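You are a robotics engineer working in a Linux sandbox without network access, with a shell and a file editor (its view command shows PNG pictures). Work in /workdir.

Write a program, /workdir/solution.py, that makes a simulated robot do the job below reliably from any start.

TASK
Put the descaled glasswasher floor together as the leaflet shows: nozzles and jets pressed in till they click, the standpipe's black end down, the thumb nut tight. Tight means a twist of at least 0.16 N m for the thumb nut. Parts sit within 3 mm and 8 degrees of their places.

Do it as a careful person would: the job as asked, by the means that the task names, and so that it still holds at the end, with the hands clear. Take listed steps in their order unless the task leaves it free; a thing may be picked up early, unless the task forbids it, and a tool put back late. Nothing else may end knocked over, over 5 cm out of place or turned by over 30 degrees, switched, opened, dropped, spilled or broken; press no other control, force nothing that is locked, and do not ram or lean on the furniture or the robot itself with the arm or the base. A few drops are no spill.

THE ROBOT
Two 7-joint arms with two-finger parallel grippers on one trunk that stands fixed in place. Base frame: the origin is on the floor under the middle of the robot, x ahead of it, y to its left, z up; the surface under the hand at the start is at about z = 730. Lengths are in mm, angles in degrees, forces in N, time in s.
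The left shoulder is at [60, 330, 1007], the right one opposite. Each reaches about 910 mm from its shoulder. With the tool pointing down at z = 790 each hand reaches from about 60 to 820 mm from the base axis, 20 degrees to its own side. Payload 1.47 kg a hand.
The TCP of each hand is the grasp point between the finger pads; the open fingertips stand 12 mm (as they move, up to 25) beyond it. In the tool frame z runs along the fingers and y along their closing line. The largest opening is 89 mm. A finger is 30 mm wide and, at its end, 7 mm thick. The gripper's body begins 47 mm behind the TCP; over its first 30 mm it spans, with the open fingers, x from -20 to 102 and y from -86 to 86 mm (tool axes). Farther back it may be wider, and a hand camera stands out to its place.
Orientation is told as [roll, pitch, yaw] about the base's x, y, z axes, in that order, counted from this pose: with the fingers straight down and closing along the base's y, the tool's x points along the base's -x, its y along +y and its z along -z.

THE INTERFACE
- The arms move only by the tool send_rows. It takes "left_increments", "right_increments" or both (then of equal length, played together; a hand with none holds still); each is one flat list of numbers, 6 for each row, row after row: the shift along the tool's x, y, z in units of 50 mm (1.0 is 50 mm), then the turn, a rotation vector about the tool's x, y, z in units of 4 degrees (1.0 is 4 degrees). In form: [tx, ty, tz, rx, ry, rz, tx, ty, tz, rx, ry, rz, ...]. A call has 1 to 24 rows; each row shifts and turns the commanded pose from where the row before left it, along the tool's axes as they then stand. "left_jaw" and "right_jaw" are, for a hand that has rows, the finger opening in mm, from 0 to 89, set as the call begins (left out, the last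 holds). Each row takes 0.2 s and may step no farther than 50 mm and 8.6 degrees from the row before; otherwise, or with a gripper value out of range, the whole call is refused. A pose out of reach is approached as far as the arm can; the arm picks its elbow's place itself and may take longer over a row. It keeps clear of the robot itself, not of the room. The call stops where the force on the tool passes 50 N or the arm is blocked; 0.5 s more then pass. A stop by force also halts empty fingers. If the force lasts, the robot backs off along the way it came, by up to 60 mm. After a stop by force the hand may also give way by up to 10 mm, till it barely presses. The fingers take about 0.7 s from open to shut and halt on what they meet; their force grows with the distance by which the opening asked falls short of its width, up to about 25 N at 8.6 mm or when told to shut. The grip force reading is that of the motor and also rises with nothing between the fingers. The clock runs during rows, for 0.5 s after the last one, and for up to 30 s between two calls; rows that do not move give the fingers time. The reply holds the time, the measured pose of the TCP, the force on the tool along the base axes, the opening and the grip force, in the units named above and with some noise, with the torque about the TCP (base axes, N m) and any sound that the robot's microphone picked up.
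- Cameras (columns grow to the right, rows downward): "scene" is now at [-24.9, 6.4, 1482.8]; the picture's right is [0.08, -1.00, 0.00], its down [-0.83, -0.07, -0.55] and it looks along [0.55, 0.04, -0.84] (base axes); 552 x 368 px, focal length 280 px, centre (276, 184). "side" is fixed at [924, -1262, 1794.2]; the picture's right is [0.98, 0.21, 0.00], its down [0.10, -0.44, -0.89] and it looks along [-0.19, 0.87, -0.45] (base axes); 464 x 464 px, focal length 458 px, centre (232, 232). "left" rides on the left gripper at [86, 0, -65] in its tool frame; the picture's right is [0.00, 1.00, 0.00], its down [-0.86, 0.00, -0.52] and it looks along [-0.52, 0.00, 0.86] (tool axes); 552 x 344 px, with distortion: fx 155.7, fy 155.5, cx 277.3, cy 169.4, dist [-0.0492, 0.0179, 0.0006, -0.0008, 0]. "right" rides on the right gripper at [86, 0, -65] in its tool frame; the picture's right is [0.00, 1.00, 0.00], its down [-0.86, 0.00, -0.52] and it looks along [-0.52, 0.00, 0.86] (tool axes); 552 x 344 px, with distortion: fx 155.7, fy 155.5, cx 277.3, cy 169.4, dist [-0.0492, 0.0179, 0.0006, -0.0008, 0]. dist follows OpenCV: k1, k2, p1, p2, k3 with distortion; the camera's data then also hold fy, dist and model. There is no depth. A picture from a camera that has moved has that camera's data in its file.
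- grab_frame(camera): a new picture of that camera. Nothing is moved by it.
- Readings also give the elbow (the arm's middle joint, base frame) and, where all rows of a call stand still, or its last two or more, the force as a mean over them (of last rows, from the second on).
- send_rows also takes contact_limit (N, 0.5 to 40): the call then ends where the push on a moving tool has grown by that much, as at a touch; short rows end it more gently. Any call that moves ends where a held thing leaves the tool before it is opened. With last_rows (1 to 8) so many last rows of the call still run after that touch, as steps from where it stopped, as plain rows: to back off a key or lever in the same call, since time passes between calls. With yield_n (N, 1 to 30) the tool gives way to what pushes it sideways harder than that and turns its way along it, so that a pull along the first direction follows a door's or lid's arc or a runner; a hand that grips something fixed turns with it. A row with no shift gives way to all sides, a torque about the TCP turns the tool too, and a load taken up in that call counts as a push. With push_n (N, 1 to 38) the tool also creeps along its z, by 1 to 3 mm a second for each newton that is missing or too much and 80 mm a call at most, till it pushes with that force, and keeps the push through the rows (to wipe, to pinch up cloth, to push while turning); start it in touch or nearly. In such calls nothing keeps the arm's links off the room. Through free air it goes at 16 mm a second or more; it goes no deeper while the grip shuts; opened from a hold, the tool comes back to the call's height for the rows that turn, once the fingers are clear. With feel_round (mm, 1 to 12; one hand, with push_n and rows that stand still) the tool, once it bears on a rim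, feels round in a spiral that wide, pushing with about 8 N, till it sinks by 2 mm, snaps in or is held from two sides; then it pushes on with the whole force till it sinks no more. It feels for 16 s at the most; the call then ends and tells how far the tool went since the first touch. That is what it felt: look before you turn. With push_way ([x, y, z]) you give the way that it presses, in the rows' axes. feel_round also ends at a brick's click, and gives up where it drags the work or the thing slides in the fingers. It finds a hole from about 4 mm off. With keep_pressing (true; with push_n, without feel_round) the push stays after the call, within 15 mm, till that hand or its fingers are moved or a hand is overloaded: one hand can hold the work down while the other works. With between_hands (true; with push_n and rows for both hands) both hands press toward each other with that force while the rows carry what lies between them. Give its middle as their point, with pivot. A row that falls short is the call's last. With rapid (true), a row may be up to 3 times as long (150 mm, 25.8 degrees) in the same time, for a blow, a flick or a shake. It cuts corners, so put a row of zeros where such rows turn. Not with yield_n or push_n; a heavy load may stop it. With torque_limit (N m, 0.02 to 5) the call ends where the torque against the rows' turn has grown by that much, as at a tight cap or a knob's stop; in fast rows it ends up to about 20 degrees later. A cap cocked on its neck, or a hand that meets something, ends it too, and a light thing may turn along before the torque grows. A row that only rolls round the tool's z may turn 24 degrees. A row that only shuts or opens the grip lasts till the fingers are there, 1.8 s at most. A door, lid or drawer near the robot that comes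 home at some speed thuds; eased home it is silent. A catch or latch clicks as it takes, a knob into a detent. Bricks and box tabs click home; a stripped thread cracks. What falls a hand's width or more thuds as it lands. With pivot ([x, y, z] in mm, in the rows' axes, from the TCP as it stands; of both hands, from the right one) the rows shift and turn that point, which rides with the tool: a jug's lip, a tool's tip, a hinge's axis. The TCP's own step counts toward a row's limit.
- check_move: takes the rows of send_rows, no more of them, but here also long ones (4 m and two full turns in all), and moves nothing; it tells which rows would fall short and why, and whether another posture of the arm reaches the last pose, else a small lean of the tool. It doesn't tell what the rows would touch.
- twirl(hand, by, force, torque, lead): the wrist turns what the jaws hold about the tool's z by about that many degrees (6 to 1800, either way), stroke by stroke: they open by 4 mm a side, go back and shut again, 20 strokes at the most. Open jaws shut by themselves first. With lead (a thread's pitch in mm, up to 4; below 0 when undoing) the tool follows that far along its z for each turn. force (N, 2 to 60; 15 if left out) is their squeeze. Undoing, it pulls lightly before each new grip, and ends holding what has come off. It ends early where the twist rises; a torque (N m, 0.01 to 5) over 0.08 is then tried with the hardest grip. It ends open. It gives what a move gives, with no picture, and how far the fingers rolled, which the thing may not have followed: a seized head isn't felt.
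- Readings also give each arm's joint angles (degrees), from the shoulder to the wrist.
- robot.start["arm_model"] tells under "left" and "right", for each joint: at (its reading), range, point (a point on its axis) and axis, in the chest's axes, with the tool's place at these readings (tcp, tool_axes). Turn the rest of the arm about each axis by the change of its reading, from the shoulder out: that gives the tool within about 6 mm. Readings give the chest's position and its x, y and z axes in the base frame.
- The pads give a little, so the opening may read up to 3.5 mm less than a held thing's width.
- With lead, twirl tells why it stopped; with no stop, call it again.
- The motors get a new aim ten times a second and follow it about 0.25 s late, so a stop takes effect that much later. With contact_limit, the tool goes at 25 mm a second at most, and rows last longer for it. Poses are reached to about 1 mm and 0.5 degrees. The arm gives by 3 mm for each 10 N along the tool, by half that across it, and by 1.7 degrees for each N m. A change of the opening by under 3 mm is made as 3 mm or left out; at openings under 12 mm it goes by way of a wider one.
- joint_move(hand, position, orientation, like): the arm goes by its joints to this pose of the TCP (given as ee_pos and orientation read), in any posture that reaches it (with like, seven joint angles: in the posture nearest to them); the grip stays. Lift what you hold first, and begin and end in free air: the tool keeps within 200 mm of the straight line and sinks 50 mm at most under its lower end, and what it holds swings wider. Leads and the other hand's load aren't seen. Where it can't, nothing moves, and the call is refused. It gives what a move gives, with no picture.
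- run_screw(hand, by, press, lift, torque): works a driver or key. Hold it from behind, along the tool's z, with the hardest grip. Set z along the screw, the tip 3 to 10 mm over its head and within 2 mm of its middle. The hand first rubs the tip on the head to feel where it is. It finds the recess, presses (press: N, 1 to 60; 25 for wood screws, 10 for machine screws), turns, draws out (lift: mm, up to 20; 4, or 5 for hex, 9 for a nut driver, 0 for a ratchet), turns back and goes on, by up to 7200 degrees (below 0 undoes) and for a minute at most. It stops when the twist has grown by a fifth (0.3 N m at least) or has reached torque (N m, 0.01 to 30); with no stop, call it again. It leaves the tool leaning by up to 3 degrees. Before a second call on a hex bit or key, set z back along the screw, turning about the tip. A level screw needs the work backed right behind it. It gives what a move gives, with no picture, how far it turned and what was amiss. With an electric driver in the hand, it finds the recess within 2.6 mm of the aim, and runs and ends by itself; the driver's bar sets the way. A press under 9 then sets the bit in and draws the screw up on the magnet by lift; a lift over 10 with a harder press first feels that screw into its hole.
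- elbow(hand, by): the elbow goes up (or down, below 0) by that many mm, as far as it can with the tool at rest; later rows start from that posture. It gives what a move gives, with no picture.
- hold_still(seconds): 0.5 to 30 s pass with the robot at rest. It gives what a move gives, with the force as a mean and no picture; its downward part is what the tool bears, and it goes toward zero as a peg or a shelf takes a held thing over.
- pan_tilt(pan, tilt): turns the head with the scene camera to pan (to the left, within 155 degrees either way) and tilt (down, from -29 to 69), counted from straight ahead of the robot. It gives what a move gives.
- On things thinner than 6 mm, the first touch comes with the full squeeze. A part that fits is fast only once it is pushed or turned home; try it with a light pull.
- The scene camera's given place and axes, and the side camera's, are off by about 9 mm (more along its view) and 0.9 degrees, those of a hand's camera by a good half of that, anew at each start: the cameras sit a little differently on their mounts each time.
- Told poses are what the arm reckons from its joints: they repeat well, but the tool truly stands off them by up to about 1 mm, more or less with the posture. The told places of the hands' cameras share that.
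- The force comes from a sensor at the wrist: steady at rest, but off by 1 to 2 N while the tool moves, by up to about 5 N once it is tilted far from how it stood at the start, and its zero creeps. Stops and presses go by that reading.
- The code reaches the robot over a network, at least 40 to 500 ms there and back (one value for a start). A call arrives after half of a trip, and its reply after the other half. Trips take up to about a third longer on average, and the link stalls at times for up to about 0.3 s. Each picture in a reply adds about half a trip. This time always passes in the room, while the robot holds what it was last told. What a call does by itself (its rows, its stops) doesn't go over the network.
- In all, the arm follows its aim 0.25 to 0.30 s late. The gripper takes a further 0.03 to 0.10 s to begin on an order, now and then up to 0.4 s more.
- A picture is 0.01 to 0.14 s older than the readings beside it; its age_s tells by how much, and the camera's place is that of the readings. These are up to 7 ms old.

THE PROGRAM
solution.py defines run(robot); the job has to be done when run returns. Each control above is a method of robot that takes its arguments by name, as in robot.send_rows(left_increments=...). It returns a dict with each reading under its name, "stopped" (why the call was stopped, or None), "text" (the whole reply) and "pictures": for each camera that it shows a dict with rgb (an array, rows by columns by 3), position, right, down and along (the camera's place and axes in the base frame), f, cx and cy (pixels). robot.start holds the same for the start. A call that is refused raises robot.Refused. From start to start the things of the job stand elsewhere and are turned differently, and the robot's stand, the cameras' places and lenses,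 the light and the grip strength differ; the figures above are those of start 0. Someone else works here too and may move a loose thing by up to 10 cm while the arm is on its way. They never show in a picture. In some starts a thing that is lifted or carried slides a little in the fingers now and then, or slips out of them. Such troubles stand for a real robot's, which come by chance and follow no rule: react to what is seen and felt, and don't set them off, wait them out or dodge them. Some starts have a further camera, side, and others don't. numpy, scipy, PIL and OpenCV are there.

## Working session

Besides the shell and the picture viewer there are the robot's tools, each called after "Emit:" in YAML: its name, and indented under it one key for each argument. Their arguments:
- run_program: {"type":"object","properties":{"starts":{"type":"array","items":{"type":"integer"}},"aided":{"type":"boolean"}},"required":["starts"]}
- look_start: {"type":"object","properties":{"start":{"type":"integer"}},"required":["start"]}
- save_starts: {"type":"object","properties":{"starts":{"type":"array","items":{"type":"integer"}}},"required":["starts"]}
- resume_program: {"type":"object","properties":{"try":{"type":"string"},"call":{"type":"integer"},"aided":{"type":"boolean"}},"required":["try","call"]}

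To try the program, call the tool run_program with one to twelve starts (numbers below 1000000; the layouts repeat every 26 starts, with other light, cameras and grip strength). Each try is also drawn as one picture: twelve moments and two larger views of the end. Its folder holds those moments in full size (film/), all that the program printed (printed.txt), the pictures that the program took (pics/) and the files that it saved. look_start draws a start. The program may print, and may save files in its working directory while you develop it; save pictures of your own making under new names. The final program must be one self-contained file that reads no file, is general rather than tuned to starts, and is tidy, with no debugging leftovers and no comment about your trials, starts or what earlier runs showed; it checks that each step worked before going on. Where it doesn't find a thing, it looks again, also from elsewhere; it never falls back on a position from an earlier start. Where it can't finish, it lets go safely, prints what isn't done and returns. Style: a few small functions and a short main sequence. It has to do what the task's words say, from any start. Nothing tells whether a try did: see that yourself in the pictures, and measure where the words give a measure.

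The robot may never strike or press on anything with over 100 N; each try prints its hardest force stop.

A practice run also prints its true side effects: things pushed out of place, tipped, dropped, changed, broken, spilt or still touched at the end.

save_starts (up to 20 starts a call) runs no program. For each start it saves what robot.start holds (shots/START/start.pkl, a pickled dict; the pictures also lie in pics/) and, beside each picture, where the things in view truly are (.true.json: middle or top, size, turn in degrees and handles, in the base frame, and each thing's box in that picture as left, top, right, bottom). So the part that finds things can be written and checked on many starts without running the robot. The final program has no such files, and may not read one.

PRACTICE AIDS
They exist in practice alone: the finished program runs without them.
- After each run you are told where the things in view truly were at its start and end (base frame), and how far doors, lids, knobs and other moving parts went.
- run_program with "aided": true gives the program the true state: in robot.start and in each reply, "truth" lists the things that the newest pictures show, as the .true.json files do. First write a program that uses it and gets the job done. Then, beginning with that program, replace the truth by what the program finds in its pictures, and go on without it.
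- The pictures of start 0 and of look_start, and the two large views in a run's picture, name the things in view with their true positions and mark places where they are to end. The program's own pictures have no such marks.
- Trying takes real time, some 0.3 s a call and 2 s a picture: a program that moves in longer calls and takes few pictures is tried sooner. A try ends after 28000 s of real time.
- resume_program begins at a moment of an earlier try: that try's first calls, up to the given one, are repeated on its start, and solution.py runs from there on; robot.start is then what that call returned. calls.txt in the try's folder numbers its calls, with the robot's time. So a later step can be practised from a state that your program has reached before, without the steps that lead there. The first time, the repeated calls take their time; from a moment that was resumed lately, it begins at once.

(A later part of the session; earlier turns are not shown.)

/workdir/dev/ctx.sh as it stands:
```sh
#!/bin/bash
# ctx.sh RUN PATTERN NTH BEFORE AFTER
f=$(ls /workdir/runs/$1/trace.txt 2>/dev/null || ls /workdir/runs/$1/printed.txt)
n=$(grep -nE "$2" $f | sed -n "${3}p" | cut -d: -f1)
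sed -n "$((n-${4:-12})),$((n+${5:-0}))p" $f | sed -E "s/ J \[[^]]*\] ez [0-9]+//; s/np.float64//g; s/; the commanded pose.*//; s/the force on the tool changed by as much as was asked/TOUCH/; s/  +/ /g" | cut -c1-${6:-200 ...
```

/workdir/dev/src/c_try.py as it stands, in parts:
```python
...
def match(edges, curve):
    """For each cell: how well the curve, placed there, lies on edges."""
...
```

View /workdir/start0/pics/000_scene.png

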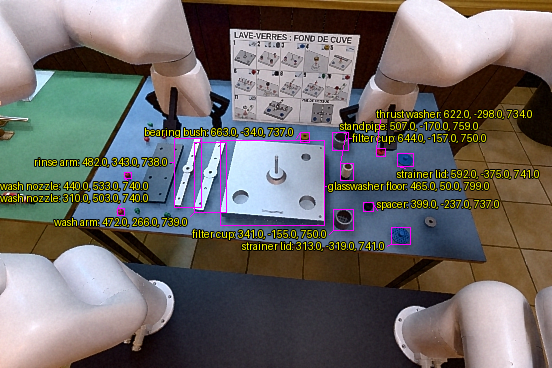

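```bash
cd /workdir/dev; cat t20.py data.py st2.py; python3 - <<'P'
import re,collections
c=collections.Counter()
for l in open('../alltruth.txt'):
    m=re.match(r'\s+(.*?) \[.*\] (-?\d+) (\d+)',l)
    if m: c[m[1],m[3]]+=1
print(sorted(c.items()))
P
```

```text
from data import *
S=mod(); ims=[]
for run in ['027_start3']+['028_start%d'%s for s in(0,2,5,7,8,10,11)]:
    R=[r for r in records(run) if r[1]=='nozzle' and r[2]!=90]
    H,V,st=views(S,run,[r[0] for r in R]); o=[]
    for r,v in zip(R,V):
        p=S.Part(S.NOZZLE,*r[3]); 
        place,f=S.fit_part([v],S.NOZZLE,lambda q:(p.at(*q).origin,p.frame),r[3],[3,3,.01],(2,1.5)); p=p.at(*place)
        top=p.origin+20*S.UP; ch=v.rgb[...,0]
        c=v.read(ch,v.pixel(np.vstack([S.circle(top,1.2,8)[:,0],top]))).min(); ring=np.median(v.read(ch,v.pixel(S.circle(top,4.5,16)[:,0])))
        o.append('%d:%d/%.2f'%(r[0],r[2],c/ring))
    print(run,' '.join(o))
from off2 import *
def records(run,pat='LOCATE'):
    d=glob.glob(f'/workdir/runs/{run}')[0]; f=d+'/trace.txt' if os.path.exists(d+'/trace.txt') else d+'/printed.txt'
    pic=None; out=[]
    for l in open(f):
        m=re.match(r'  \. picture (\d+)',l)
        if m: pic=int(m[1])
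        m=re.match(r'  LOCATE (.*?) (\d+) \[(.*?)\] \[(.*?)\]',l)
        if m: out.append((pic,m[1],int(m[2]),np.array(m[3].split(),float),np.array(m[4].split(),float)))
    return out
import sys,re,glob,os,numpy as np
for pat in sys.argv[1:]:
  for d in sorted(glob.glob(f'/workdir/runs/{pat}*')):
    f=d+'/trace.txt' if os.path.exists(d+'/trace.txt') else d+'/printed.txt'
    o=[];cur='';sl=[];pr=[];snap=False
    def flush():
        global sl,pr,snap
        if sl: o.append('%s[%.1f %s%d/%.0fN]'%('' if snap else 'X',sl[-1][0],'' if pr else 'nodrop ',len(pr),max([p[5] for p in pr] or [0])))
        sl=[];pr=[];snap=False
    for l in open(f):
        m=re.match(r'PLAN (nozzle|jet) .*\((-?\d+), 0\)',l)
        if m: cur=m[1][0]+m[2]
        if l.startswith('  TOUCH'): flush(); o.append('| '+cur+' t%.1f'%float(re.findall(r'-?[\d.]+',l)[2]))
        if l.startswith('  ARM'): flush()
        if l.startswith('    slide'): sl.append([float(x) for x in re.findall(r'-?[\d.]+',l)])
        if l.startswith('    press'): pr.append([float(x) for x in re.findall(r'-?[\d.]+',l)])
        if 'snap' in l: snap=True
    flush(); print(os.path.basename(d),' '.join(o))
[(('bearing bush', '0'), 26), (('filter cup', '0'), 52), (('glasswasher floor', '0'), 26), (('rinse arm', '0'), 26), (('rinse jet', '90'), 33), (('spacer', '0'), 26), (('standpipe', '0'), 26), (('strainer lid', '0'), 52), (('thrust washer', '0'), 26), (('thumb nut', '0'), 1), (('wash arm', '0'), 26), (('wash nozzle', '0'), 92), (('wash nozzle', '180'), 2), (('wash nozzle', '90'), 2)]
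```

```bash
cd /workdir/dev; python3 st2.py 027 028; for s in 027_start3 028_start{0,2,5,8,10,11}; do echo $s $(grep -E "OFFERED|  TOUCH" ../runs/$s/printed.txt | grep -A1 OFFERED | grep -v '^--' | sed -E 's/  OFFERED \[([^]]*)\].*/| \1/; s/  TOUCH \[[^]]* ([-0-9.]+) *\] .*/ t\1/' | tr -s ' '); done
```

```text
027_start3 | n-115 t-0.2 [-0.1 11/14N] | n115 t0.3 [0.2 12/14N] | n-60 t0.0 [-0.5 10/13N] | n60 t-0.2 X[2.7 nodrop 0/0N] X[1.4 nodrop 0/0N] [-1.0 11/14N] | j112 t-0.5 [-0.3 20/13N] | j-112 t0.6 [0.4 20/14N] | j-55 t-1.0 [-0.1 16/14N] | j55 t0.2 [-0.0 16/13N]
028_start0 | n-115 t-0.1 [0.1 10/13N] | n115 t0.1 [0.1 10/13N] | n-60 t0.2 X[3.7 nodrop 0/0N] X[4.5 nodrop 0/0N] X[3.6 nodrop 0/0N] | n-60 t-0.4 X[4.5 nodrop 0/0N] | n60 t0.4 [-0.1 12/13N] | n-60 t0.0 [-0.3 10/14N] | j112 t-2.1 [0.5 19/14N] | j-112 t0.3 [0.8 19/14N] | j-55 t0.1 [0.3 15/13N] | j55 t0.2 [1.1 14/12N]
028_start1 
028_start10 | n-115 t0.3 [-0.0 14/13N] | n-60 t-0.2 [-1.4 13/14N] | n60 t0.3 X[3.6 nodrop 0/0N] X[4.0 nodrop 0/0N] [1.7 14/14N] | n115 t0.2 [0.3 16/14N] | j-112 t0.6 [0.3 20/14N] | j112 t-0.9 [1.0 21/14N] | j-55 t-0.0 [0.5 17/15N] | j55 t-1.2 [1.4 17/14N]
028_start11 | n-115 t-0.1 X[1.1 nodrop 0/0N] [0.5 13/14N] | n115 t0.1 [-1.4 15/14N] | n60 t-0.1 [-1.1 14/13N] | n-60 t0.2 [1.3 12/13N] | j-112 t-0.5 [0.0 20/14N] | j112 t0.8 [0.2 20/13N] | j-55 t1.3 [1.6 16/14N] | j55 t0.5 [-0.1 16/14N]
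028_start2 | n-115 t-0.1 X[5.1 nodrop 0/0N] X[4.1 nodrop 0/0N] [-0.3 13/13N] | n-60 t-0.4 [-0.1 13/14N] | n60 t-0.2 [0.4 14/13N] | n115 t0.3 [1.0 17/14N] | j-112 t-1.6 [0.4 20/14N] | j112 t-1.3 X[0.5 24/16N] X[-0.7 24/17N] X[4.4 nodrop 0/0N] | j112 t-0.1 X[1.8 24/18N] | j112 t0.6 [0.3 21/15N] | j55 t-2.0 X[0.1 24/22N] X[3.7 nodrop 0/0N] X[1.3 23/23N] | j55 t-0.2 X[0.4 24/23N] | j55 t-0.1 [0.2 16/13N] | j-55 t-1.3 [0.8 15/13N]
028_start5 | n-115 t0.2 [0.9 12/13N] | n-60 t0.0 [-1.0 12/13N] | n60 t-0.0 [1.4 14/13N] | n115 t-0.2 [0.4 16/14N] | j-112 t-1.1 [0.0 22/16N] | j112 t-0.7 X[1.0 nodrop 0/0N] [0.4 22/14N] | j-55 t-0.0 [0.1 18/14N] | j55 t-1.6 [1.7 18/15N]
028_start7 | n-115 t-0.0 [-0.9 15/14N] | n-60 t1.4 [-0.9 15/14N] | n60 t-0.6 X[3.7 nodrop 0/0N] [0.3 15/13N]
028_start8 | n-115 t-0.2 [-0.2 14/13N] | n-60 t0.1 [-1.6 12/13N] | n115 t-0.3 [-0.4 16/13N] | n60 t0.2 X[4.6 nodrop 0/0N] [1.9 14/14N] | j112 t-0.5 [1.5 22/15N] | j-112 t1.1 [0.1 21/13N] | j55 t0.5 [0.6 18/14N] | j-55 t-0.8 [1.1 17/12N]
027_start3 | -0.41 -0.34 t-0.5 | 0.03 -0.26 t0.57 | -1.11 -0.65 t-0.96 | 0.03 -0.94 t0.25
028_start0 | -2.38 -0.49 t0.4 | -3.43 -0.77 t-2.1 | -0.88 -0.91 t0.26 | -1.44 -1.51 t0.14 | -0.86 -0.76 t0.16
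028_start2 | -1.67 -0.72 t-1.62 | -1.7 -1.21 t-1.28 | -1.26 -0.78 t-1.98 | -1.17 -1.85 t-1.29
028_start5 | -0.03 -0.54 t-1.11 | -1.4 -0.05 t-0.7 | -0.74 -0.89 t-0. | -1.51 -0.65 t-1.65
028_start8 | -0.77 -0.43 t-0.5 | -0.89 -1.22 t1.05 | -0.19 -0.93 t0.47 | -2.32 -0.94 t-0.76
028_start10 | 0.18 -2.72 t0.59 | 0.33 -0.66 t-0.94 | 0.3 -0.61 t-0.02 | 0.12 -1.38 t-1.23
028_start11 | -0.12 -0.48 t-0.14 | -0.61 -1.37 t0.2 | -1.14 -0.4 t-0.47 | -0.08 -0.76 t0.82 | -0.71 -0.06 t1.32 | -0.69 -0.63 t0.48
```

```bash
cd /workdir/dev; python3 - <<'P'
import re,numpy as np
out=[];pr=[];cur=''
def fl(snap):
    global pr
    if pr:
        a=np.array(pr); print(cur,'SNAP' if snap else 'FAIL',' '.join('%.1f/%.0f'%(p[2]-837,p[5]) for p in a[::2]),'last %.1f/%.1f'%(a[-1,2]-837,a[-1,5]),'side %.1f'%a[-1,4])
    pr=[]
snap=False
for run in ['028_start2','028_start5']:
  for l in open(f'/workdir/runs/{run}/printed.txt'):
    m=re.match(r'PLAN (nozzle|jet) (\d+) .*\((-?\d+), 0\)',l)
    if m: fl(snap); snap=False; cur=m[1][0]+m[3]+' tilt'+m[2]+' '+l.split('((')[-1].strip()
    if l.startswith(('  ARM','DONE')): fl(snap); snap=False
    if l.startswith('    press') and cur[0]=='j': pr.append([float(x) for x in re.findall(r'-?[\d.]+',l)])
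    if 'snap' in l: snap=True
P
```

```text
j-112 tilt90 PLAN jet 90 8.1 left lean 0 h 169 gap 8 2.6 (np.float64(5.5), 10, (-112, 0), 400) SNAP -1.7/0 -4.0/0 -6.2/1 -7.3/3 -8.1/5 -9.4/6 -10.0/8 -10.6/10 -11.2/12 -11.6/14 last -12.5/14.2 side 0.3
j112 tilt90 PLAN jet 90 6.1 left lean 0 h 180 gap 16 0.0 (np.float64(6.1), 10, (112, 0), np.float64(400.3752817337517)) FAIL -1.4/-0 -3.4/-0 -6.1/0 -6.6/2 -7.4/4 -8.8/5 -9.9/6 -10.3/8 -11.3/9 -11.8/11 -12.3/13 -12.4/15 last -12.6/16.3 side -0.3
j112 tilt90 PLAN jet 90 6.1 left lean 0 h 180 gap 16 0.0 (np.float64(6.1), 10, (112, 0), np.float64(400.3752817337517)) FAIL -1.6/-0 -3.6/0 -6.1/1 -7.0/3 -7.7/4 -9.1/5 -9.9/7 -10.7/9 -11.3/11 -11.6/12 -12.1/14 -12.4/16 last -12.7/17.0 side 0.3
j112 tilt90 PLAN jet 90 6.1 left lean 0 h 180 gap 16 0.0 (np.float64(6.1), 10, (112, 0), np.float64(400.3752817337517)) FAIL -1.8/0 -3.7/1 -5.6/1 -7.0/3 -8.2/4 -9.0/6 -9.8/8 -10.6/9 -11.1/11 -11.6/13 -12.0/14 -12.6/17 last -12.8/17.6 side -0.1
j112 tilt0 PLAN jet 0 5.6 right lean 10 h 15 gap 16 0.0 (np.float64(5.5), 10, (112, 0), np.float64(393.3621524326594)) SNAP -1.3/0 -3.8/0 -6.1/1 -7.1/3 -7.8/4 -9.3/6 -9.8/7 -10.4/9 -11.2/11 -11.6/13 -12.6/15 last -12.6/14.6 side 0.1
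j55 tilt90 PLAN jet 90 6.7 left lean 0 h 192 gap 16 0.0 (np.float64(6.7), 10, (55, 0), np.float64(387.6141366268262)) FAIL 1.0/0 -0.8/0 -2.2/2 -2.6/4 -2.6/6 -3.0/8 -3.2/10 -3.7/12 -4.1/14 -4.3/17 -4.3/19 -4.4/21 last -4.5/21.9 side 0.8
j55 tilt90 PLAN jet 90 6.7 left lean 0 h 192 gap 16 0.0 (np.float64(6.7), 10, (55, 0), np.float64(387.6141366268262)) FAIL 0.4/-0 -1.5/1 -2.4/2 -2.8/4 -2.9/6 -3.2/8 -3.6/10 -3.8/13 -4.0/15 -4.1/18 -4.2/20 -4.3/23 last -4.3/22.7 side -0.0
j55 tilt90 PLAN jet 90 6.7 left lean 0 h 192 gap 16 0.0 (np.float64(6.7), 10, (55, 0), np.float64(387.6141366268262)) FAIL 2.5/0 -0.1/0 -1.4/3 -2.1/4 -2.4/6 -2.6/8 -2.8/10 -3.0/13 -3.0/16 -3.1/18 -3.4/20 -3.7/22 last -3.7/22.8 side -0.8
j55 tilt0 PLAN jet 0 6.8 right lean 10 h 15 gap 16 0.0 (np.float64(6.8), 10, (55, 0), np.float64(361.2726763179682)) SNAP 2.3/1 -0.5/1 -1.4/2 -1.7/4 -2.2/7 -2.8/9 -3.0/11 -3.4/13 last -4.0/13.2 side 1.0
j-55 tilt90 PLAN jet 90 7.9 left lean 0 h 179 gap 16 0.2 (np.float64(7.7), 20, (-55, 0), np.float64(350.57516371072836)) SNAP 1.5/-0 -0.9/0 -1.8/2 -2.2/6 -2.4/8 -2.7/10 -3.2/12 -4.2/13 last -4.2/13.4 side 0.4
j-112 tilt90 PLAN jet 90 15.9 left lean 0 h 94 gap 16 10.3 (np.float64(5.6), 10, (-112, 0), 400) SNAP -1.6/0 -4.0/0 -5.7/0 -7.1/2 -7.9/4 -9.4/5 -10.2/7 -10.6/8 -11.3/10 -11.7/12 -12.5/14 last -12.9/15.5 side 0.4
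j112 tilt90 PLAN jet 90 7.4 left lean 0 h 214 gap 16 1.5 (np.float64(5.9), 10, (112, 0), np.float64(400.06842919312044)) SNAP -1.6/0 -3.4/0 -6.2/0 -7.4/3 -8.0/4 -9.0/6 -9.8/7 -10.5/9 -11.2/10 -11.5/12 -12.0/14 last -13.0/13.9 side 0.5
j-55 tilt90 PLAN jet 90 9.9 left lean 0 h 337 gap 16 3.3 (np.float64(6.7), 10, (-55, 0), np.float64(401.8770289907412)) SNAP 2.0/-0 -0.3/1 -2.0/2 -2.3/4 -2.6/6 -3.0/8 -3.2/10 -3.8/12 -4.1/14 last -5.2/14.0 side -0.8
j55 tilt90 PLAN jet 90 6.8 left lean 0 h 178 gap 16 0.1 (np.float64(6.7), 10, (55, 0), np.float64(400.2875594331249)) SNAP 2.5/-0 -0.6/0 -1.6/0 -2.3/4 -2.5/6 -2.6/8 -2.9/10 -3.6/12 -4.0/13 last -4.3/15.4 side 0.2
```

```bash
cd /workdir/dev; python3 - <<'P'
import re,numpy as np
def f(l): return [float(x) for x in re.findall(r'-?\d+\.?\d*',l)]
for run in ['027_start3','028_start0','028_start2','028_start10','028_start8','028_start7']:
  sl=[];cur='';held='';arm='';pr=[]
  def fl():
    global sl,pr
    if sl and cur[0]=='n':
        a=np.array(sl); k=a[:,2].argmin()
        print(run[4:],cur,'OK  ' if pr else 'MISS','held',held,'arm',arm,'y0 %.1f'%a[0,1],'dip %.1f at x%.1f'%(a[0,2]-a[k,2],a[k,0]),'Fy',' '.join('%.1f'%v for v in a[:,4]), 'pressFy %.1f'%np.array(pr)[-3:,4].mean() if pr else '')
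    sl=[];pr=[]
  for l in open(f'/workdir/runs/{run}/printed.txt'):
    m=re.match(r'PLAN (nozzle|jet) (\d+) \S+ (\w+).*\), (\d+), \((-?\d+), 0\)',l)
    if m: fl(); cur=m[1][0]+m[5]+' '+m[3][0]+' lean'+m[4]
    if l.startswith('  HELD'): fl(); held='%.1f,%.1f'%tuple(f(l)[:2])
    if l.startswith('  ARM'): arm='%.1f/%.2f'%(f(l)[3],f(l)[4])
    if l.startswith('    slide'): sl.append(f(l))
    if l.startswith('    press'): pr.append(f(l))
  fl()
P
```

```text
start3 n-115 l lean10 OK   held 0.3,-0.1 arm -0.5/0.61 y0 -0.1 dip 1.3 at x-0.1 Fy 0.0 -0.0 -0.2 -0.1 pressFy -0.6
start3 n115 l lean10 OK   held 0.5,-0.1 arm -0.8/0.53 y0 -0.0 dip 1.6 at x0.2 Fy -0.1 -0.2 0.1 0.3 -0.5 -0.1 pressFy 0.6
start3 n-60 l lean0 OK   held 0.1,-0.1 arm -0.8/0.61 y0 0.1 dip 1.1 at x-0.5 Fy 1.3 0.4 0.4 0.1 pressFy -0.2
start3 n60 l lean0 MISS held 0.2,-0.1 arm -3.9/0.46 y0 -0.0 dip 0.3 at x2.2 Fy -0.1 -0.0 -0.2 -0.2 -0.1 -0.2 -0.1 -0.0 -0.1 0.3 0.7 0.5 0.5 0.2 0.2 
start3 n60 l lean0 MISS held -0.1,0.2 arm -2.9/0.43 y0 0.1 dip 0.4 at x1.3 Fy 0.3 -0.3 -0.3 0.4 -0.3 0.2 0.3 -0.3 0.2 -0.8 -0.2 -0.9 -0.5 -1.2 -0.7 
start3 n60 l lean0 OK   held -0.0,0.1 arm -2.5/0.29 y0 -0.1 dip 1.7 at x-1.1 Fy -0.7 0.0 -0.1 -0.2 -0.2 -0.5 pressFy 0.7
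start0 n-115 l lean0 OK   held 0.2,-0.0 arm 0.1/0.66 y0 -0.3 dip 0.9 at x0.1 Fy -0.1 -0.2 -0.3 pressFy -0.3
start0 n115 l lean0 OK   held -0.1,-0.1 arm 0.1/0.65 y0 0.0 dip 2.6 at x0.1 Fy -1.1 -1.4 -1.3 -0.5 -0.9 -0.8 -0.9 -0.8 pressFy -0.3
start0 n-60 l lean0 MISS held -0.2,-0.1 arm -0.4/0.73 y0 -0.2 dip 0.4 at x3.7 Fy 0.3 0.3 -0.1 -0.2 -0.3 -0.2 0.0 -0.1 -0.1 -0.1 
start0 n-60 l lean0 MISS held -0.1,0.0 arm -0.3/0.68 y0 -0.3 dip 0.7 at x4.5 Fy 0.7 -0.3 0.0 0.1 0.0 0.8 0.0 0.1 0.3 0.2 0.4 
start0 n-60 l lean0 MISS held 0.1,0.1 arm -0.3/0.69 y0 -0.3 dip 0.6 at x3.6 Fy 0.9 -0.2 0.5 0.2 0.1 1.0 0.1 0.1 0.1 0.2 
start0 n-60 l lean0 MISS held 0.3,-0.4 arm -0.3/0.72 y0 -0.7 dip 0.7 at x4.5 Fy 0.5 -0.7 0.4 0.6 0.1 0.1 -0.1 0.2 -0.1 0.1 
start0 n60 l lean0 OK   held -0.5,0.1 arm -0.3/0.67 y0 0.1 dip 1.3 at x-0.1 Fy -0.7 0.2 -0.5 -0.7 -0.3 -0.3 pressFy 0.4
start0 n-60 l lean0 OK   held -0.0,-0.0 arm 0.9/0.52 y0 -0.2 dip 1.5 at x-0.3 Fy -0.4 0.0 0.1 -0.4 0.1 -0.4 pressFy -0.3
start2 n-115 l lean10 MISS held 0.1,-0.8 arm -0.2/0.67 y0 0.3 dip 0.7 at x5.1 Fy 0.1 0.2 0.1 0.2 0.2 -0.0 0.3 0.5 0.1 0.2 
start2 n-115 l lean10 MISS held 0.1,-0.4 arm -0.2/0.73 y0 -0.4 dip 0.9 at x4.1 Fy -0.2 -0.1 0.0 0.2 0.2 0.3 0.3 -0.1 0.2 0.1 
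start2 n-115 l lean10 OK   held -0.1,-0.0 arm -0.0/0.67 y0 0.2 dip 1.1 at x-0.2 Fy -0.0 0.1 -0.0 -0.1 0.0 -0.1 pressFy -0.2
start2 n-60 l lean10 OK   held 0.3,-0.4 arm -0.2/0.74 y0 -0.1 dip 1.3 at x0.2 Fy -0.7 -0.3 0.0 -0.1 0.0 -0.5 pressFy -0.4
start2 n60 l lean20 OK   held 0.2,0.1 arm -0.2/0.59 y0 0.3 dip 2.1 at x0.4 Fy -0.9 -0.5 -0.1 0.1 -0.1 -0.5 -0.5 -1.0 pressFy 1.1
start2 n115 l lean30 OK   held -0.1,-0.1 arm 0.4/0.69 y0 0.1 dip 1.8 at x1.0 Fy -0.5 -0.1 -0.6 -0.7 -0.3 -0.5 -0.5 -0.8 pressFy 0.6
start10 n-115 l lean10 OK   held -0.2,0.0 arm -0.4/0.64 y0 0.4 dip 1.7 at x-0.0 Fy -0.5 -0.4 -0.2 -0.5 -0.4 -0.3 pressFy -0.4
start10 n-60 l lean10 OK   held 0.1,-0.0 arm -0.4/0.79 y0 0.5 dip 1.2 at x-1.4 Fy -0.1 0.2 0.1 0.1 -0.6 pressFy -0.5
start10 n60 l lean20 MISS held -0.0,0.0 arm 0.1/0.60 y0 0.3 dip 0.9 at x2.1 Fy 0.2 -0.2 0.1 -0.4 -0.1 -0.4 -0.5 -0.6 -0.3 -0.0 
start10 n60 l lean20 MISS held 0.0,-0.0 arm 0.0/0.65 y0 0.5 dip 0.5 at x2.4 Fy 0.1 -0.8 0.1 -0.6 0.1 0.1 -0.8 -0.5 0.0 -0.4 
start10 n60 l lean20 OK   held -0.1,0.1 arm -0.0/0.64 y0 -0.4 dip 2.1 at x1.7 Fy -0.9 -0.7 -0.3 -0.3 0.1 0.8 -0.3 -0.2 -0.2 pressFy 0.7
start10 n115 l lean30 OK   held -0.1,-0.3 arm 0.1/0.62 y0 -0.1 dip 1.8 at x0.3 Fy -0.3 -0.3 0.3 0.1 -0.0 -0.2 -0.3 pressFy 0.1
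start8 n-115 l lean10 OK   held -0.2,-1.1 arm -0.2/0.66 y0 0.6 dip 1.2 at x-0.3 Fy -0.4 -0.1 0.4 0.2 0.1 0.1 0.1 pressFy -0.2
start8 n-60 l lean10 OK   held 0.2,-0.6 arm -0.3/0.70 y0 0.1 dip 1.5 at x-1.6 Fy -0.0 -1.0 -1.1 -0.9 pressFy -1.1
start8 n115 l lean30 OK   held 0.1,-0.0 arm 0.2/0.44 y0 0.4 dip 2.0 at x-0.4 Fy -0.6 0.2 -0.7 -0.1 -0.3 -0.5 pressFy -0.1
start8 n60 l lean40 MISS held -0.2,0.2 arm -0.4/0.47 y0 -0.2 dip 1.0 at x4.6 Fy -0.9 -0.3 0.4 0.4 0.3 -0.3 -0.3 0.3 -0.6 -0.3 -0.0 
start8 n60 l lean40 OK   held 0.1,-0.1 arm 0.2/0.48 y0 0.3 dip 2.1 at x1.9 Fy -0.1 -0.7 -0.6 0.2 -0.0 -0.4 -0.4 0.4 0.3 0.3 -0.5 pressFy 0.7
start7 n-115 l lean20 OK   held -0.0,0.0 arm -0.6/0.54 y0 0.6 dip 1.0 at x-1.1 Fy -0.7 -0.5 -0.8 pressFy -0.3
start7 n-60 l lean20 OK   held -0.7,-0.0 arm -0.2/0.69 y0 -0.2 dip 1.4 at x-0.9 Fy -0.3 -0.2 -0.7 -0.8 -0.2 pressFy -0.9
start7 n60 l lean20 MISS held 0.5,-0.1 arm -0.2/0.58 y0 0.2 dip 0.5 at x3.7 Fy -1.0 -1.1 -0.7 -0.1 -0.4 -0.2 -0.7 
start7 n60 l lean20 OK   held 0.0,-0.0 arm -0.1/0.64 y0 -0.0 dip 1.7 at x0.3 Fy -0.6 -1.1 -0.2 -0.2 -0.1 0.1 -0.4 pressFy 1.0
```

```bash
cd /workdir/dev; python3 - <<'P'
import re,glob,numpy as np,collections
D=collections.defaultdict(list)
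for d in sorted(glob.glob('/workdir/runs/02[78]*')):
  for l in open(d+'/printed.txt'):
    m=re.match(r'  HELD (.*?) \[(.*?)\] \[(.*?)\]',l)
    if m:
        v=np.array(m[2].split(),float); D[m[1]].append([*v,float(m[3])])
        if abs(v[0])>1.3 or float(m[3])<0.35: print(d[-11:],l.strip())
for k,v in D.items(): v=np.array(v); print(k,len(v),v.mean(0).round(2),v.std(0).round(2),'min found',v[:,2].min())
P
grep -h "Trying" ../runs/02[78]*/printed.txt | sort | uniq -c; ./ctx.sh 028_start8 "met something" 1 7 0; ./ctx.sh 028_start10 "met something" 1 7 0
```

```text
/027_start3 HELD strainer lid [1.31 0.07] [0.66]
/027_start3 HELD nozzle [-1.79 -1.48] [0.5]
/028_start0 HELD standpipe [-1.61 -0.25] [0.68]
/028_start0 HELD nozzle [-1.32  0.6 ] [0.76]
/028_start0 HELD nozzle [-1.4   0.33] [0.77]
/028_start0 HELD jet [1.62 0.32] [0.62]
028_start10 HELD strainer lid [ 2.87 -0.15] [0.61]
028_start11 HELD standpipe [-1.47 -0.15] [0.67]
/028_start2 HELD filter cup [-1.72 -0.85] [0.71]
/028_start2 HELD nozzle [-1.49 -0.4 ] [0.45]
/028_start2 HELD nozzle [-1.49 -0.81] [0.53]
/028_start2 HELD jet [1.66 1.36] [0.69]
/028_start7 HELD filter cup [ 1.73 -1.2 ] [0.96]
/028_start7 HELD nozzle [-1.93 -0.2 ] [0.52]
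/028_start8 HELD filter cup [-1.31 -0.51] [0.81]
/028_start8 HELD nozzle [-0.11 -0.44] [0.32]
standpipe 9 [-0.65 -0.39  0.67] [0.59 0.48 0.08] min found 0.47
filter cup 18 [-0.1  -0.27  0.8 ] [0.77 0.5  0.08] min found 0.62
strainer lid 17 [ 0.58 -0.33  0.67] [0.74 0.53 0.09] min found 0.43
bush 8 [-0.32 -0.29  0.73] [0.35 0.37 0.07] min found 0.58
wash arm 8 [ 0.02 -0.18  0.47] [0.63 0.57 0.11] min found 0.37
nozzle 77 [-0.29 -0.24  0.6 ] [0.57 0.52 0.14] min found 0.32
spacer 7 [-0.13 -0.49  0.51] [0.24 0.85 0.06] min found 0.44
rinse arm 7 [-0.22 -0.53  0.75] [0.33 0.72 0.05] min found 0.66
jet 69 [0.1  0.01 0.75] [0.53 0.51 0.09] min found 0.48
washer 7 [-0.01 -0.36  0.7 ] [0.2  0.38 0.06] min found 0.62
thumb nut 7 [-0.27 -0.25  0.68] [0.39 0.24 0.06] min found 0.58
      5 Trying again: no strainer lid was found
      2 Trying again: the fingers met something at the jet
      1 Trying again: the fingers missed the filter cup
      1 Trying again: the fingers missed the nozzle
      2 Trying again: the jet does not click in
      1 Trying again: the nozzle does not click in
      1 Trying again: the rinse arm does not show on the spindle
      1 Trying again: the standpipe is not where it was
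      1 Trying again: the strainer lid is not where it was
      1 Trying again: the strainer lid slipped out of the fingers
      6 Trying again: there is no clear way
 . l 944.7 [727.2 499.2 811.6] h-1 [ 0. -0.] F [-0.2 -0.8 0.4] w 15.1 
 . l 945.7 [727. 499.6 811.1] h-1 [0. 0.] F [-0.3 -0.9 0.3] w 15.1 
 . picture 78
 REST [(17, 90, 174), (18, 90, 175), (18, 90, 175), (47, 90, 357), (47, 90, 4), (48, 90, 349)]
 LOCATE jet 90 [708.24 499.88 174.66] [0.75 0.84]
 . l 947.1 [726.5 497.9 786. ] h-5 [0. 0.] F [-0.3 -1.4 0.2] w 15.1 
 . l 949.2 [727.3 498.2 760.4] h-5 [0. 0.] F [-0.3 -0.7 1.1] w 15.1 ["stopped in row 6 (left hand): TOUCH
Trying again: the fingers met something at the jet
 . l 992.8 [479.2 277.9 810.9] h-47 [-0. -0.] F [ 0.4 0.2 -0.1] w 15.2 
 . l 993.8 [479.3 278.1 811. ] h-47 [-0. -0.] F [0.3 0.3 0. ] w 15.2 
 . picture 81
 REST [(56, 90, 133), (57, 90, 132), (57, 90, 132), (84, 90, 312), (84, 90, 304), (85, 90, 325)]
 LOCATE jet 90 [466.49 291.88 134.54] [0.73 0.85]
 . l 995.0 [479.8 278.2 786. ] h-46 [0. 0.] F [ 0.6 -0.1 0. ] w 15.2 
 . l 997.0 [479.6 278.3 761.3] h-46 [ 0. -0.] F [0.7 0.2 0.2] w 15.2 ["stopped in row 6 (left hand): TOUCH
Trying again: the fingers met something at the jet
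```

```bash
cd /workdir/dev; for s in 027_start3 028_start{0,2,5,8,10,11}; do echo == $s; n=$(grep -n "HELD thumb nut" ../runs/$s/printed.txt | tail -1 | cut -d: -f1); sed -n "$((n+3)),$((n+14))p" ../runs/$s/printed.txt | grep -v WAY | sed -E "s/ J \[[^]]*\] ez [0-9]+//; s/; the commanded pose.*//; s/the force on the tool changed by as much as was asked/TOUCH/; s/  +/ /g; s/h-?[0-9]+ \[[^]]*\]//" | sed '/DONE/,$d' | head -n -3| cut -c1-230; done | head -60
```

```text
== 027_start3
 . r 1103.1 [514.8 79.7 895.2]  F [0.1 0.3 0.3] w 32.0 ["stopped in row 2 (right hand): TOUCH
 LOWER [-0.27 -0.06 2.1 ] [0.1 0.3 0.3]
 . r 1109.9 [514. 78.7 894.6]  F [-2.6 -2.6 1.9] w 31.2 ['the right tool went since the first touch: [-1.0, -1.1, -0.6]', 'stopped in row 2 (right hand): it sank and bears again, or is held from two sides
 . r 1110.8 [514.2 78.9 894.6]  F [-2.8 -3.6 3.7] w 31.2 
 LOWER [-0.07 -0.08 1.5 ] [-2.8 -3.6 3.7]
 . r 1174.2 [515.2 80. 889.9]  F [ 0.1 -0.4 0.2] w 47.2 ['fingers rolled: 1060.0', 'strokes: 7']
 . r 1236.2 [515. 79.1 886.9]  F [-0.4 -0.5 0.1] w 47.2 ['fingers rolled: 910.0', 'strokes: 6']
 . r 1260.9 [514.5 79.6 886.5]  F [-0.4 -0.4 0.1] w 47.2 ['fingers rolled: 133.0', 'strokes: 3', 'stopped: the twist at the wrist rose to the torque asked for']
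== 028_start0
 . r 1473.7 [464.3 49.7 894.5]  F [1. 0. 0.2] w 31.5 ["stopped in row 2 (right hand): TOUCH
 LOWER [ 0.47 -0.4 1.8 ] [1. 0. 0.2]
 . r 1491.1 [464.6 50.5 892.3]  F [ 9.2 -0.1 8.3] w 30.9 ['the right tool went since the first touch: [0.4, 1.0, -2.1]']
 . r 1492.1 [465. 50.4 892.1]  F [10.6 1.5 6.6] w 30.9 
 LOWER [-0.11 -0.09 -0.59] [10.6 1.5 6.6]
 . r 1556.4 [464.5 49.7 888.9]  F [0.4 0.5 0.1] w 47.1 ['fingers rolled: 1050.0', 'strokes: 7']
 . r 1617.8 [464.5 49.7 886.4]  F [0.6 0.3 0.1] w 47.1 ['fingers rolled: 910.0', 'strokes: 6']
 . r 1651.2 [464.2 49.1 886. ]  F [1.2 0.3 0.6] w 47.7 ['fingers rolled: 184.0', 'strokes: 4', 'stopped: the twist at the wrist rose to the torque asked for']
== 028_start2
 . r 1599.0 [659.3 -8.4 895.4]  F [-1.6 -1.3 -0.7] w 31.8 ["stopped in row 2 (right hand): TOUCH
 LOWER [ 1.03 -0.49 2.1 ] [-1.6 -1.3 -0.7]
 . r 1603.5 [658.8 -8.6 895.3]  F [-1.5 -0.9 -0.3] w 31.8 ['the right tool went since the first touch: [-0.4, -0.2, -0.1]', 'stopped in row 2 (right hand): it sank and bears again, or is held from two sides
 . r 1604.3 [659.2 -8.4 895.3]  F [-1.9 -1.5 2.4] w 31.8 
 LOWER [-0.11 -0.1 2. ] [-1.9 -1.5 2.4]
 . r 1613.6 [659.1 -8.5 895. ]  F [-1.7 -0.8 -0.1] w 31.8 ['the right tool went since the first touch: [-0.1, -0.1, -0.3]', 'stopped in row 2 (right hand): it sank and bears again, or is held from two sides
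 . r 1614.4 [659.3 -8.3 895. ]  F [-2.4 -1.2 1.5] w 31.8 
 LOWER [-0.03 0.01 1.7 ] [-2.4 -1.2 1.5]
 . r 1677.8 [658.2 -9.3 891.1]  F [-1.8 -0.6 -0.7] w 48.1 ['fingers rolled: 1060.0', 'strokes: 7']
== 028_start5
 . r 1062.5 [639. 43.3 896.5]  F [ 1. 0.4 -3. ] w 30.8 ["stopped in row 2 (right hand): TOUCH
 LOWER [ 0.61 -0.7 2.6 ] [ 1. 0.4 -3. ]
 . r 1079.7 [638.6 43.2 896.1]  F [ 4.1 -4.7 9.5] w 30.8 ['the right tool went since the first touch: [-0.3, -0.7, -0.4]']
 . r 1080.8 [638.8 44.2 895.9]  F [ 0.3 -0.9 -0.1] w 30.8 ["stopped in row 1 (right hand): TOUCH
 LOWER [0.04 0.38 2. ] [ 0.3 -0.9 -0.1]
 . r 1085.4 [638.3 43.5 896. ]  F [1.1 0.5 0.3] w 30.8 ['the right tool went since the first touch: [-0.7, -0.7, 0.2]', 'stopped in row 2 (right hand): it sank and bears again, or is held from two sides
 . r 1086.2 [638.8 43.8 895.9]  F [-0.4 0.1 2.7] w 30.8 
 LOWER [-0.15 -0.08 2. ] [-0.4 0.1 2.7]
 . r 1094.1 [639.1 43.4 895.8]  F [0.6 1.2 0.9] w 30.8 ['the right tool went since the first touch: [0.1, -0.6, 0.0]', 'stopped in row 2 (right hand): it sank and bears again, or is held from two sides
== 028_start8
 . r 1142.7 [665.2 43.2 897.4]  F [-0.4 0.2 0.3] w 31.2 ["stopped in row 2 (right hand): TOUCH
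 LOWER [ 0.25 -0.16 2.6 ] [-0.4 0.2 0.3]
 . r 1147.2 [664.8 43.1 897.2]  F [0.2 1. 0.3] w 30.7 ['the right tool went since the first touch: [-0.4, -0.1, -0.2]', 'stopped in row 2 (right hand): it sank and bears again, or is held from two sides
 . r 1148.0 [665.2 43.3 897.2]  F [-1.7 0. 2.4] w 30.7 
 LOWER [-0.03 -0. 2.4 ] [-1.7 0. 2.4]
 . r 1156.4 [665.1 43.6 896.4]  F [-0.8 0. 1.1] w 30.7 ['the right tool went since the first touch: [0.0, 0.2, -0.6]', 'stopped in row 2 (right hand): it sank and bears again, or is held from two sides
 . r 1157.2 [665.2 43.5 896.4]  F [-1.3 -0.1 2.8] w 30.7 
 LOWER [ 0.01 -0.03 1.6 ] [-1.3 -0.1 2.8]
 . r 1220.7 [665.1 43.6 888.2]  F [-0.1 0.8 0.2] w 47.3 ['fingers rolled: 1050.0', 'strokes: 7']
== 028_start10
 . r 1189.2 [654.6 -42.3 894.7]  F [-1. -0.6 0.2] w 31.5 ["stopped in row 2 (right hand): TOUCH
 LOWER [ 0.62 -0.32 1.9 ] [-1. -0.6 0.2]
 . r 1197.8 [656.1 -41.7 893.2]  F [-0.6 -0.8 0.5] w 30.8 ['the right tool went since the first touch: [1.5, 0.8, -1.5]', 'stopped in row 2 (right hand): it sank and bears again, or is held from two sides
 . r 1198.6 [656. -41.7 893.2]  F [-0.2 -0.6 1.9] w 30.8 
 LOWER [0.05 0.03 0.4 ] [-0.2 -0.6 1.9]
 . r 1262.8 [654.5 -42.8 888.5]  F [-0.5 -0.2 0. ] w 47.1 ['fingers rolled: 1060.0', 'strokes: 7']
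 . r 1325.8 [654.1 -42.9 883.9]  F [-0.3 -0.3 -0.1] w 47.1 ['fingers rolled: 910.0', 'strokes: 6']
 . r 1350.8 [654.4 -43.2 883.9]  F [-0.5 -0.3 0.1] w 47.1 ['fingers rolled: 133.0', 'strokes: 3', 'stopped: the twist at the wrist rose to the torque asked for']
== 028_start11
 . r 1179.9 [616. -99.9 895.5]  F [-0.3 0.3 0.7] w 30.7 ["stopped in row 2 (right hand): TOUCH
 LOWER [0.66 0.06 2.4 ] [-0.3 0.3 0.7]
```

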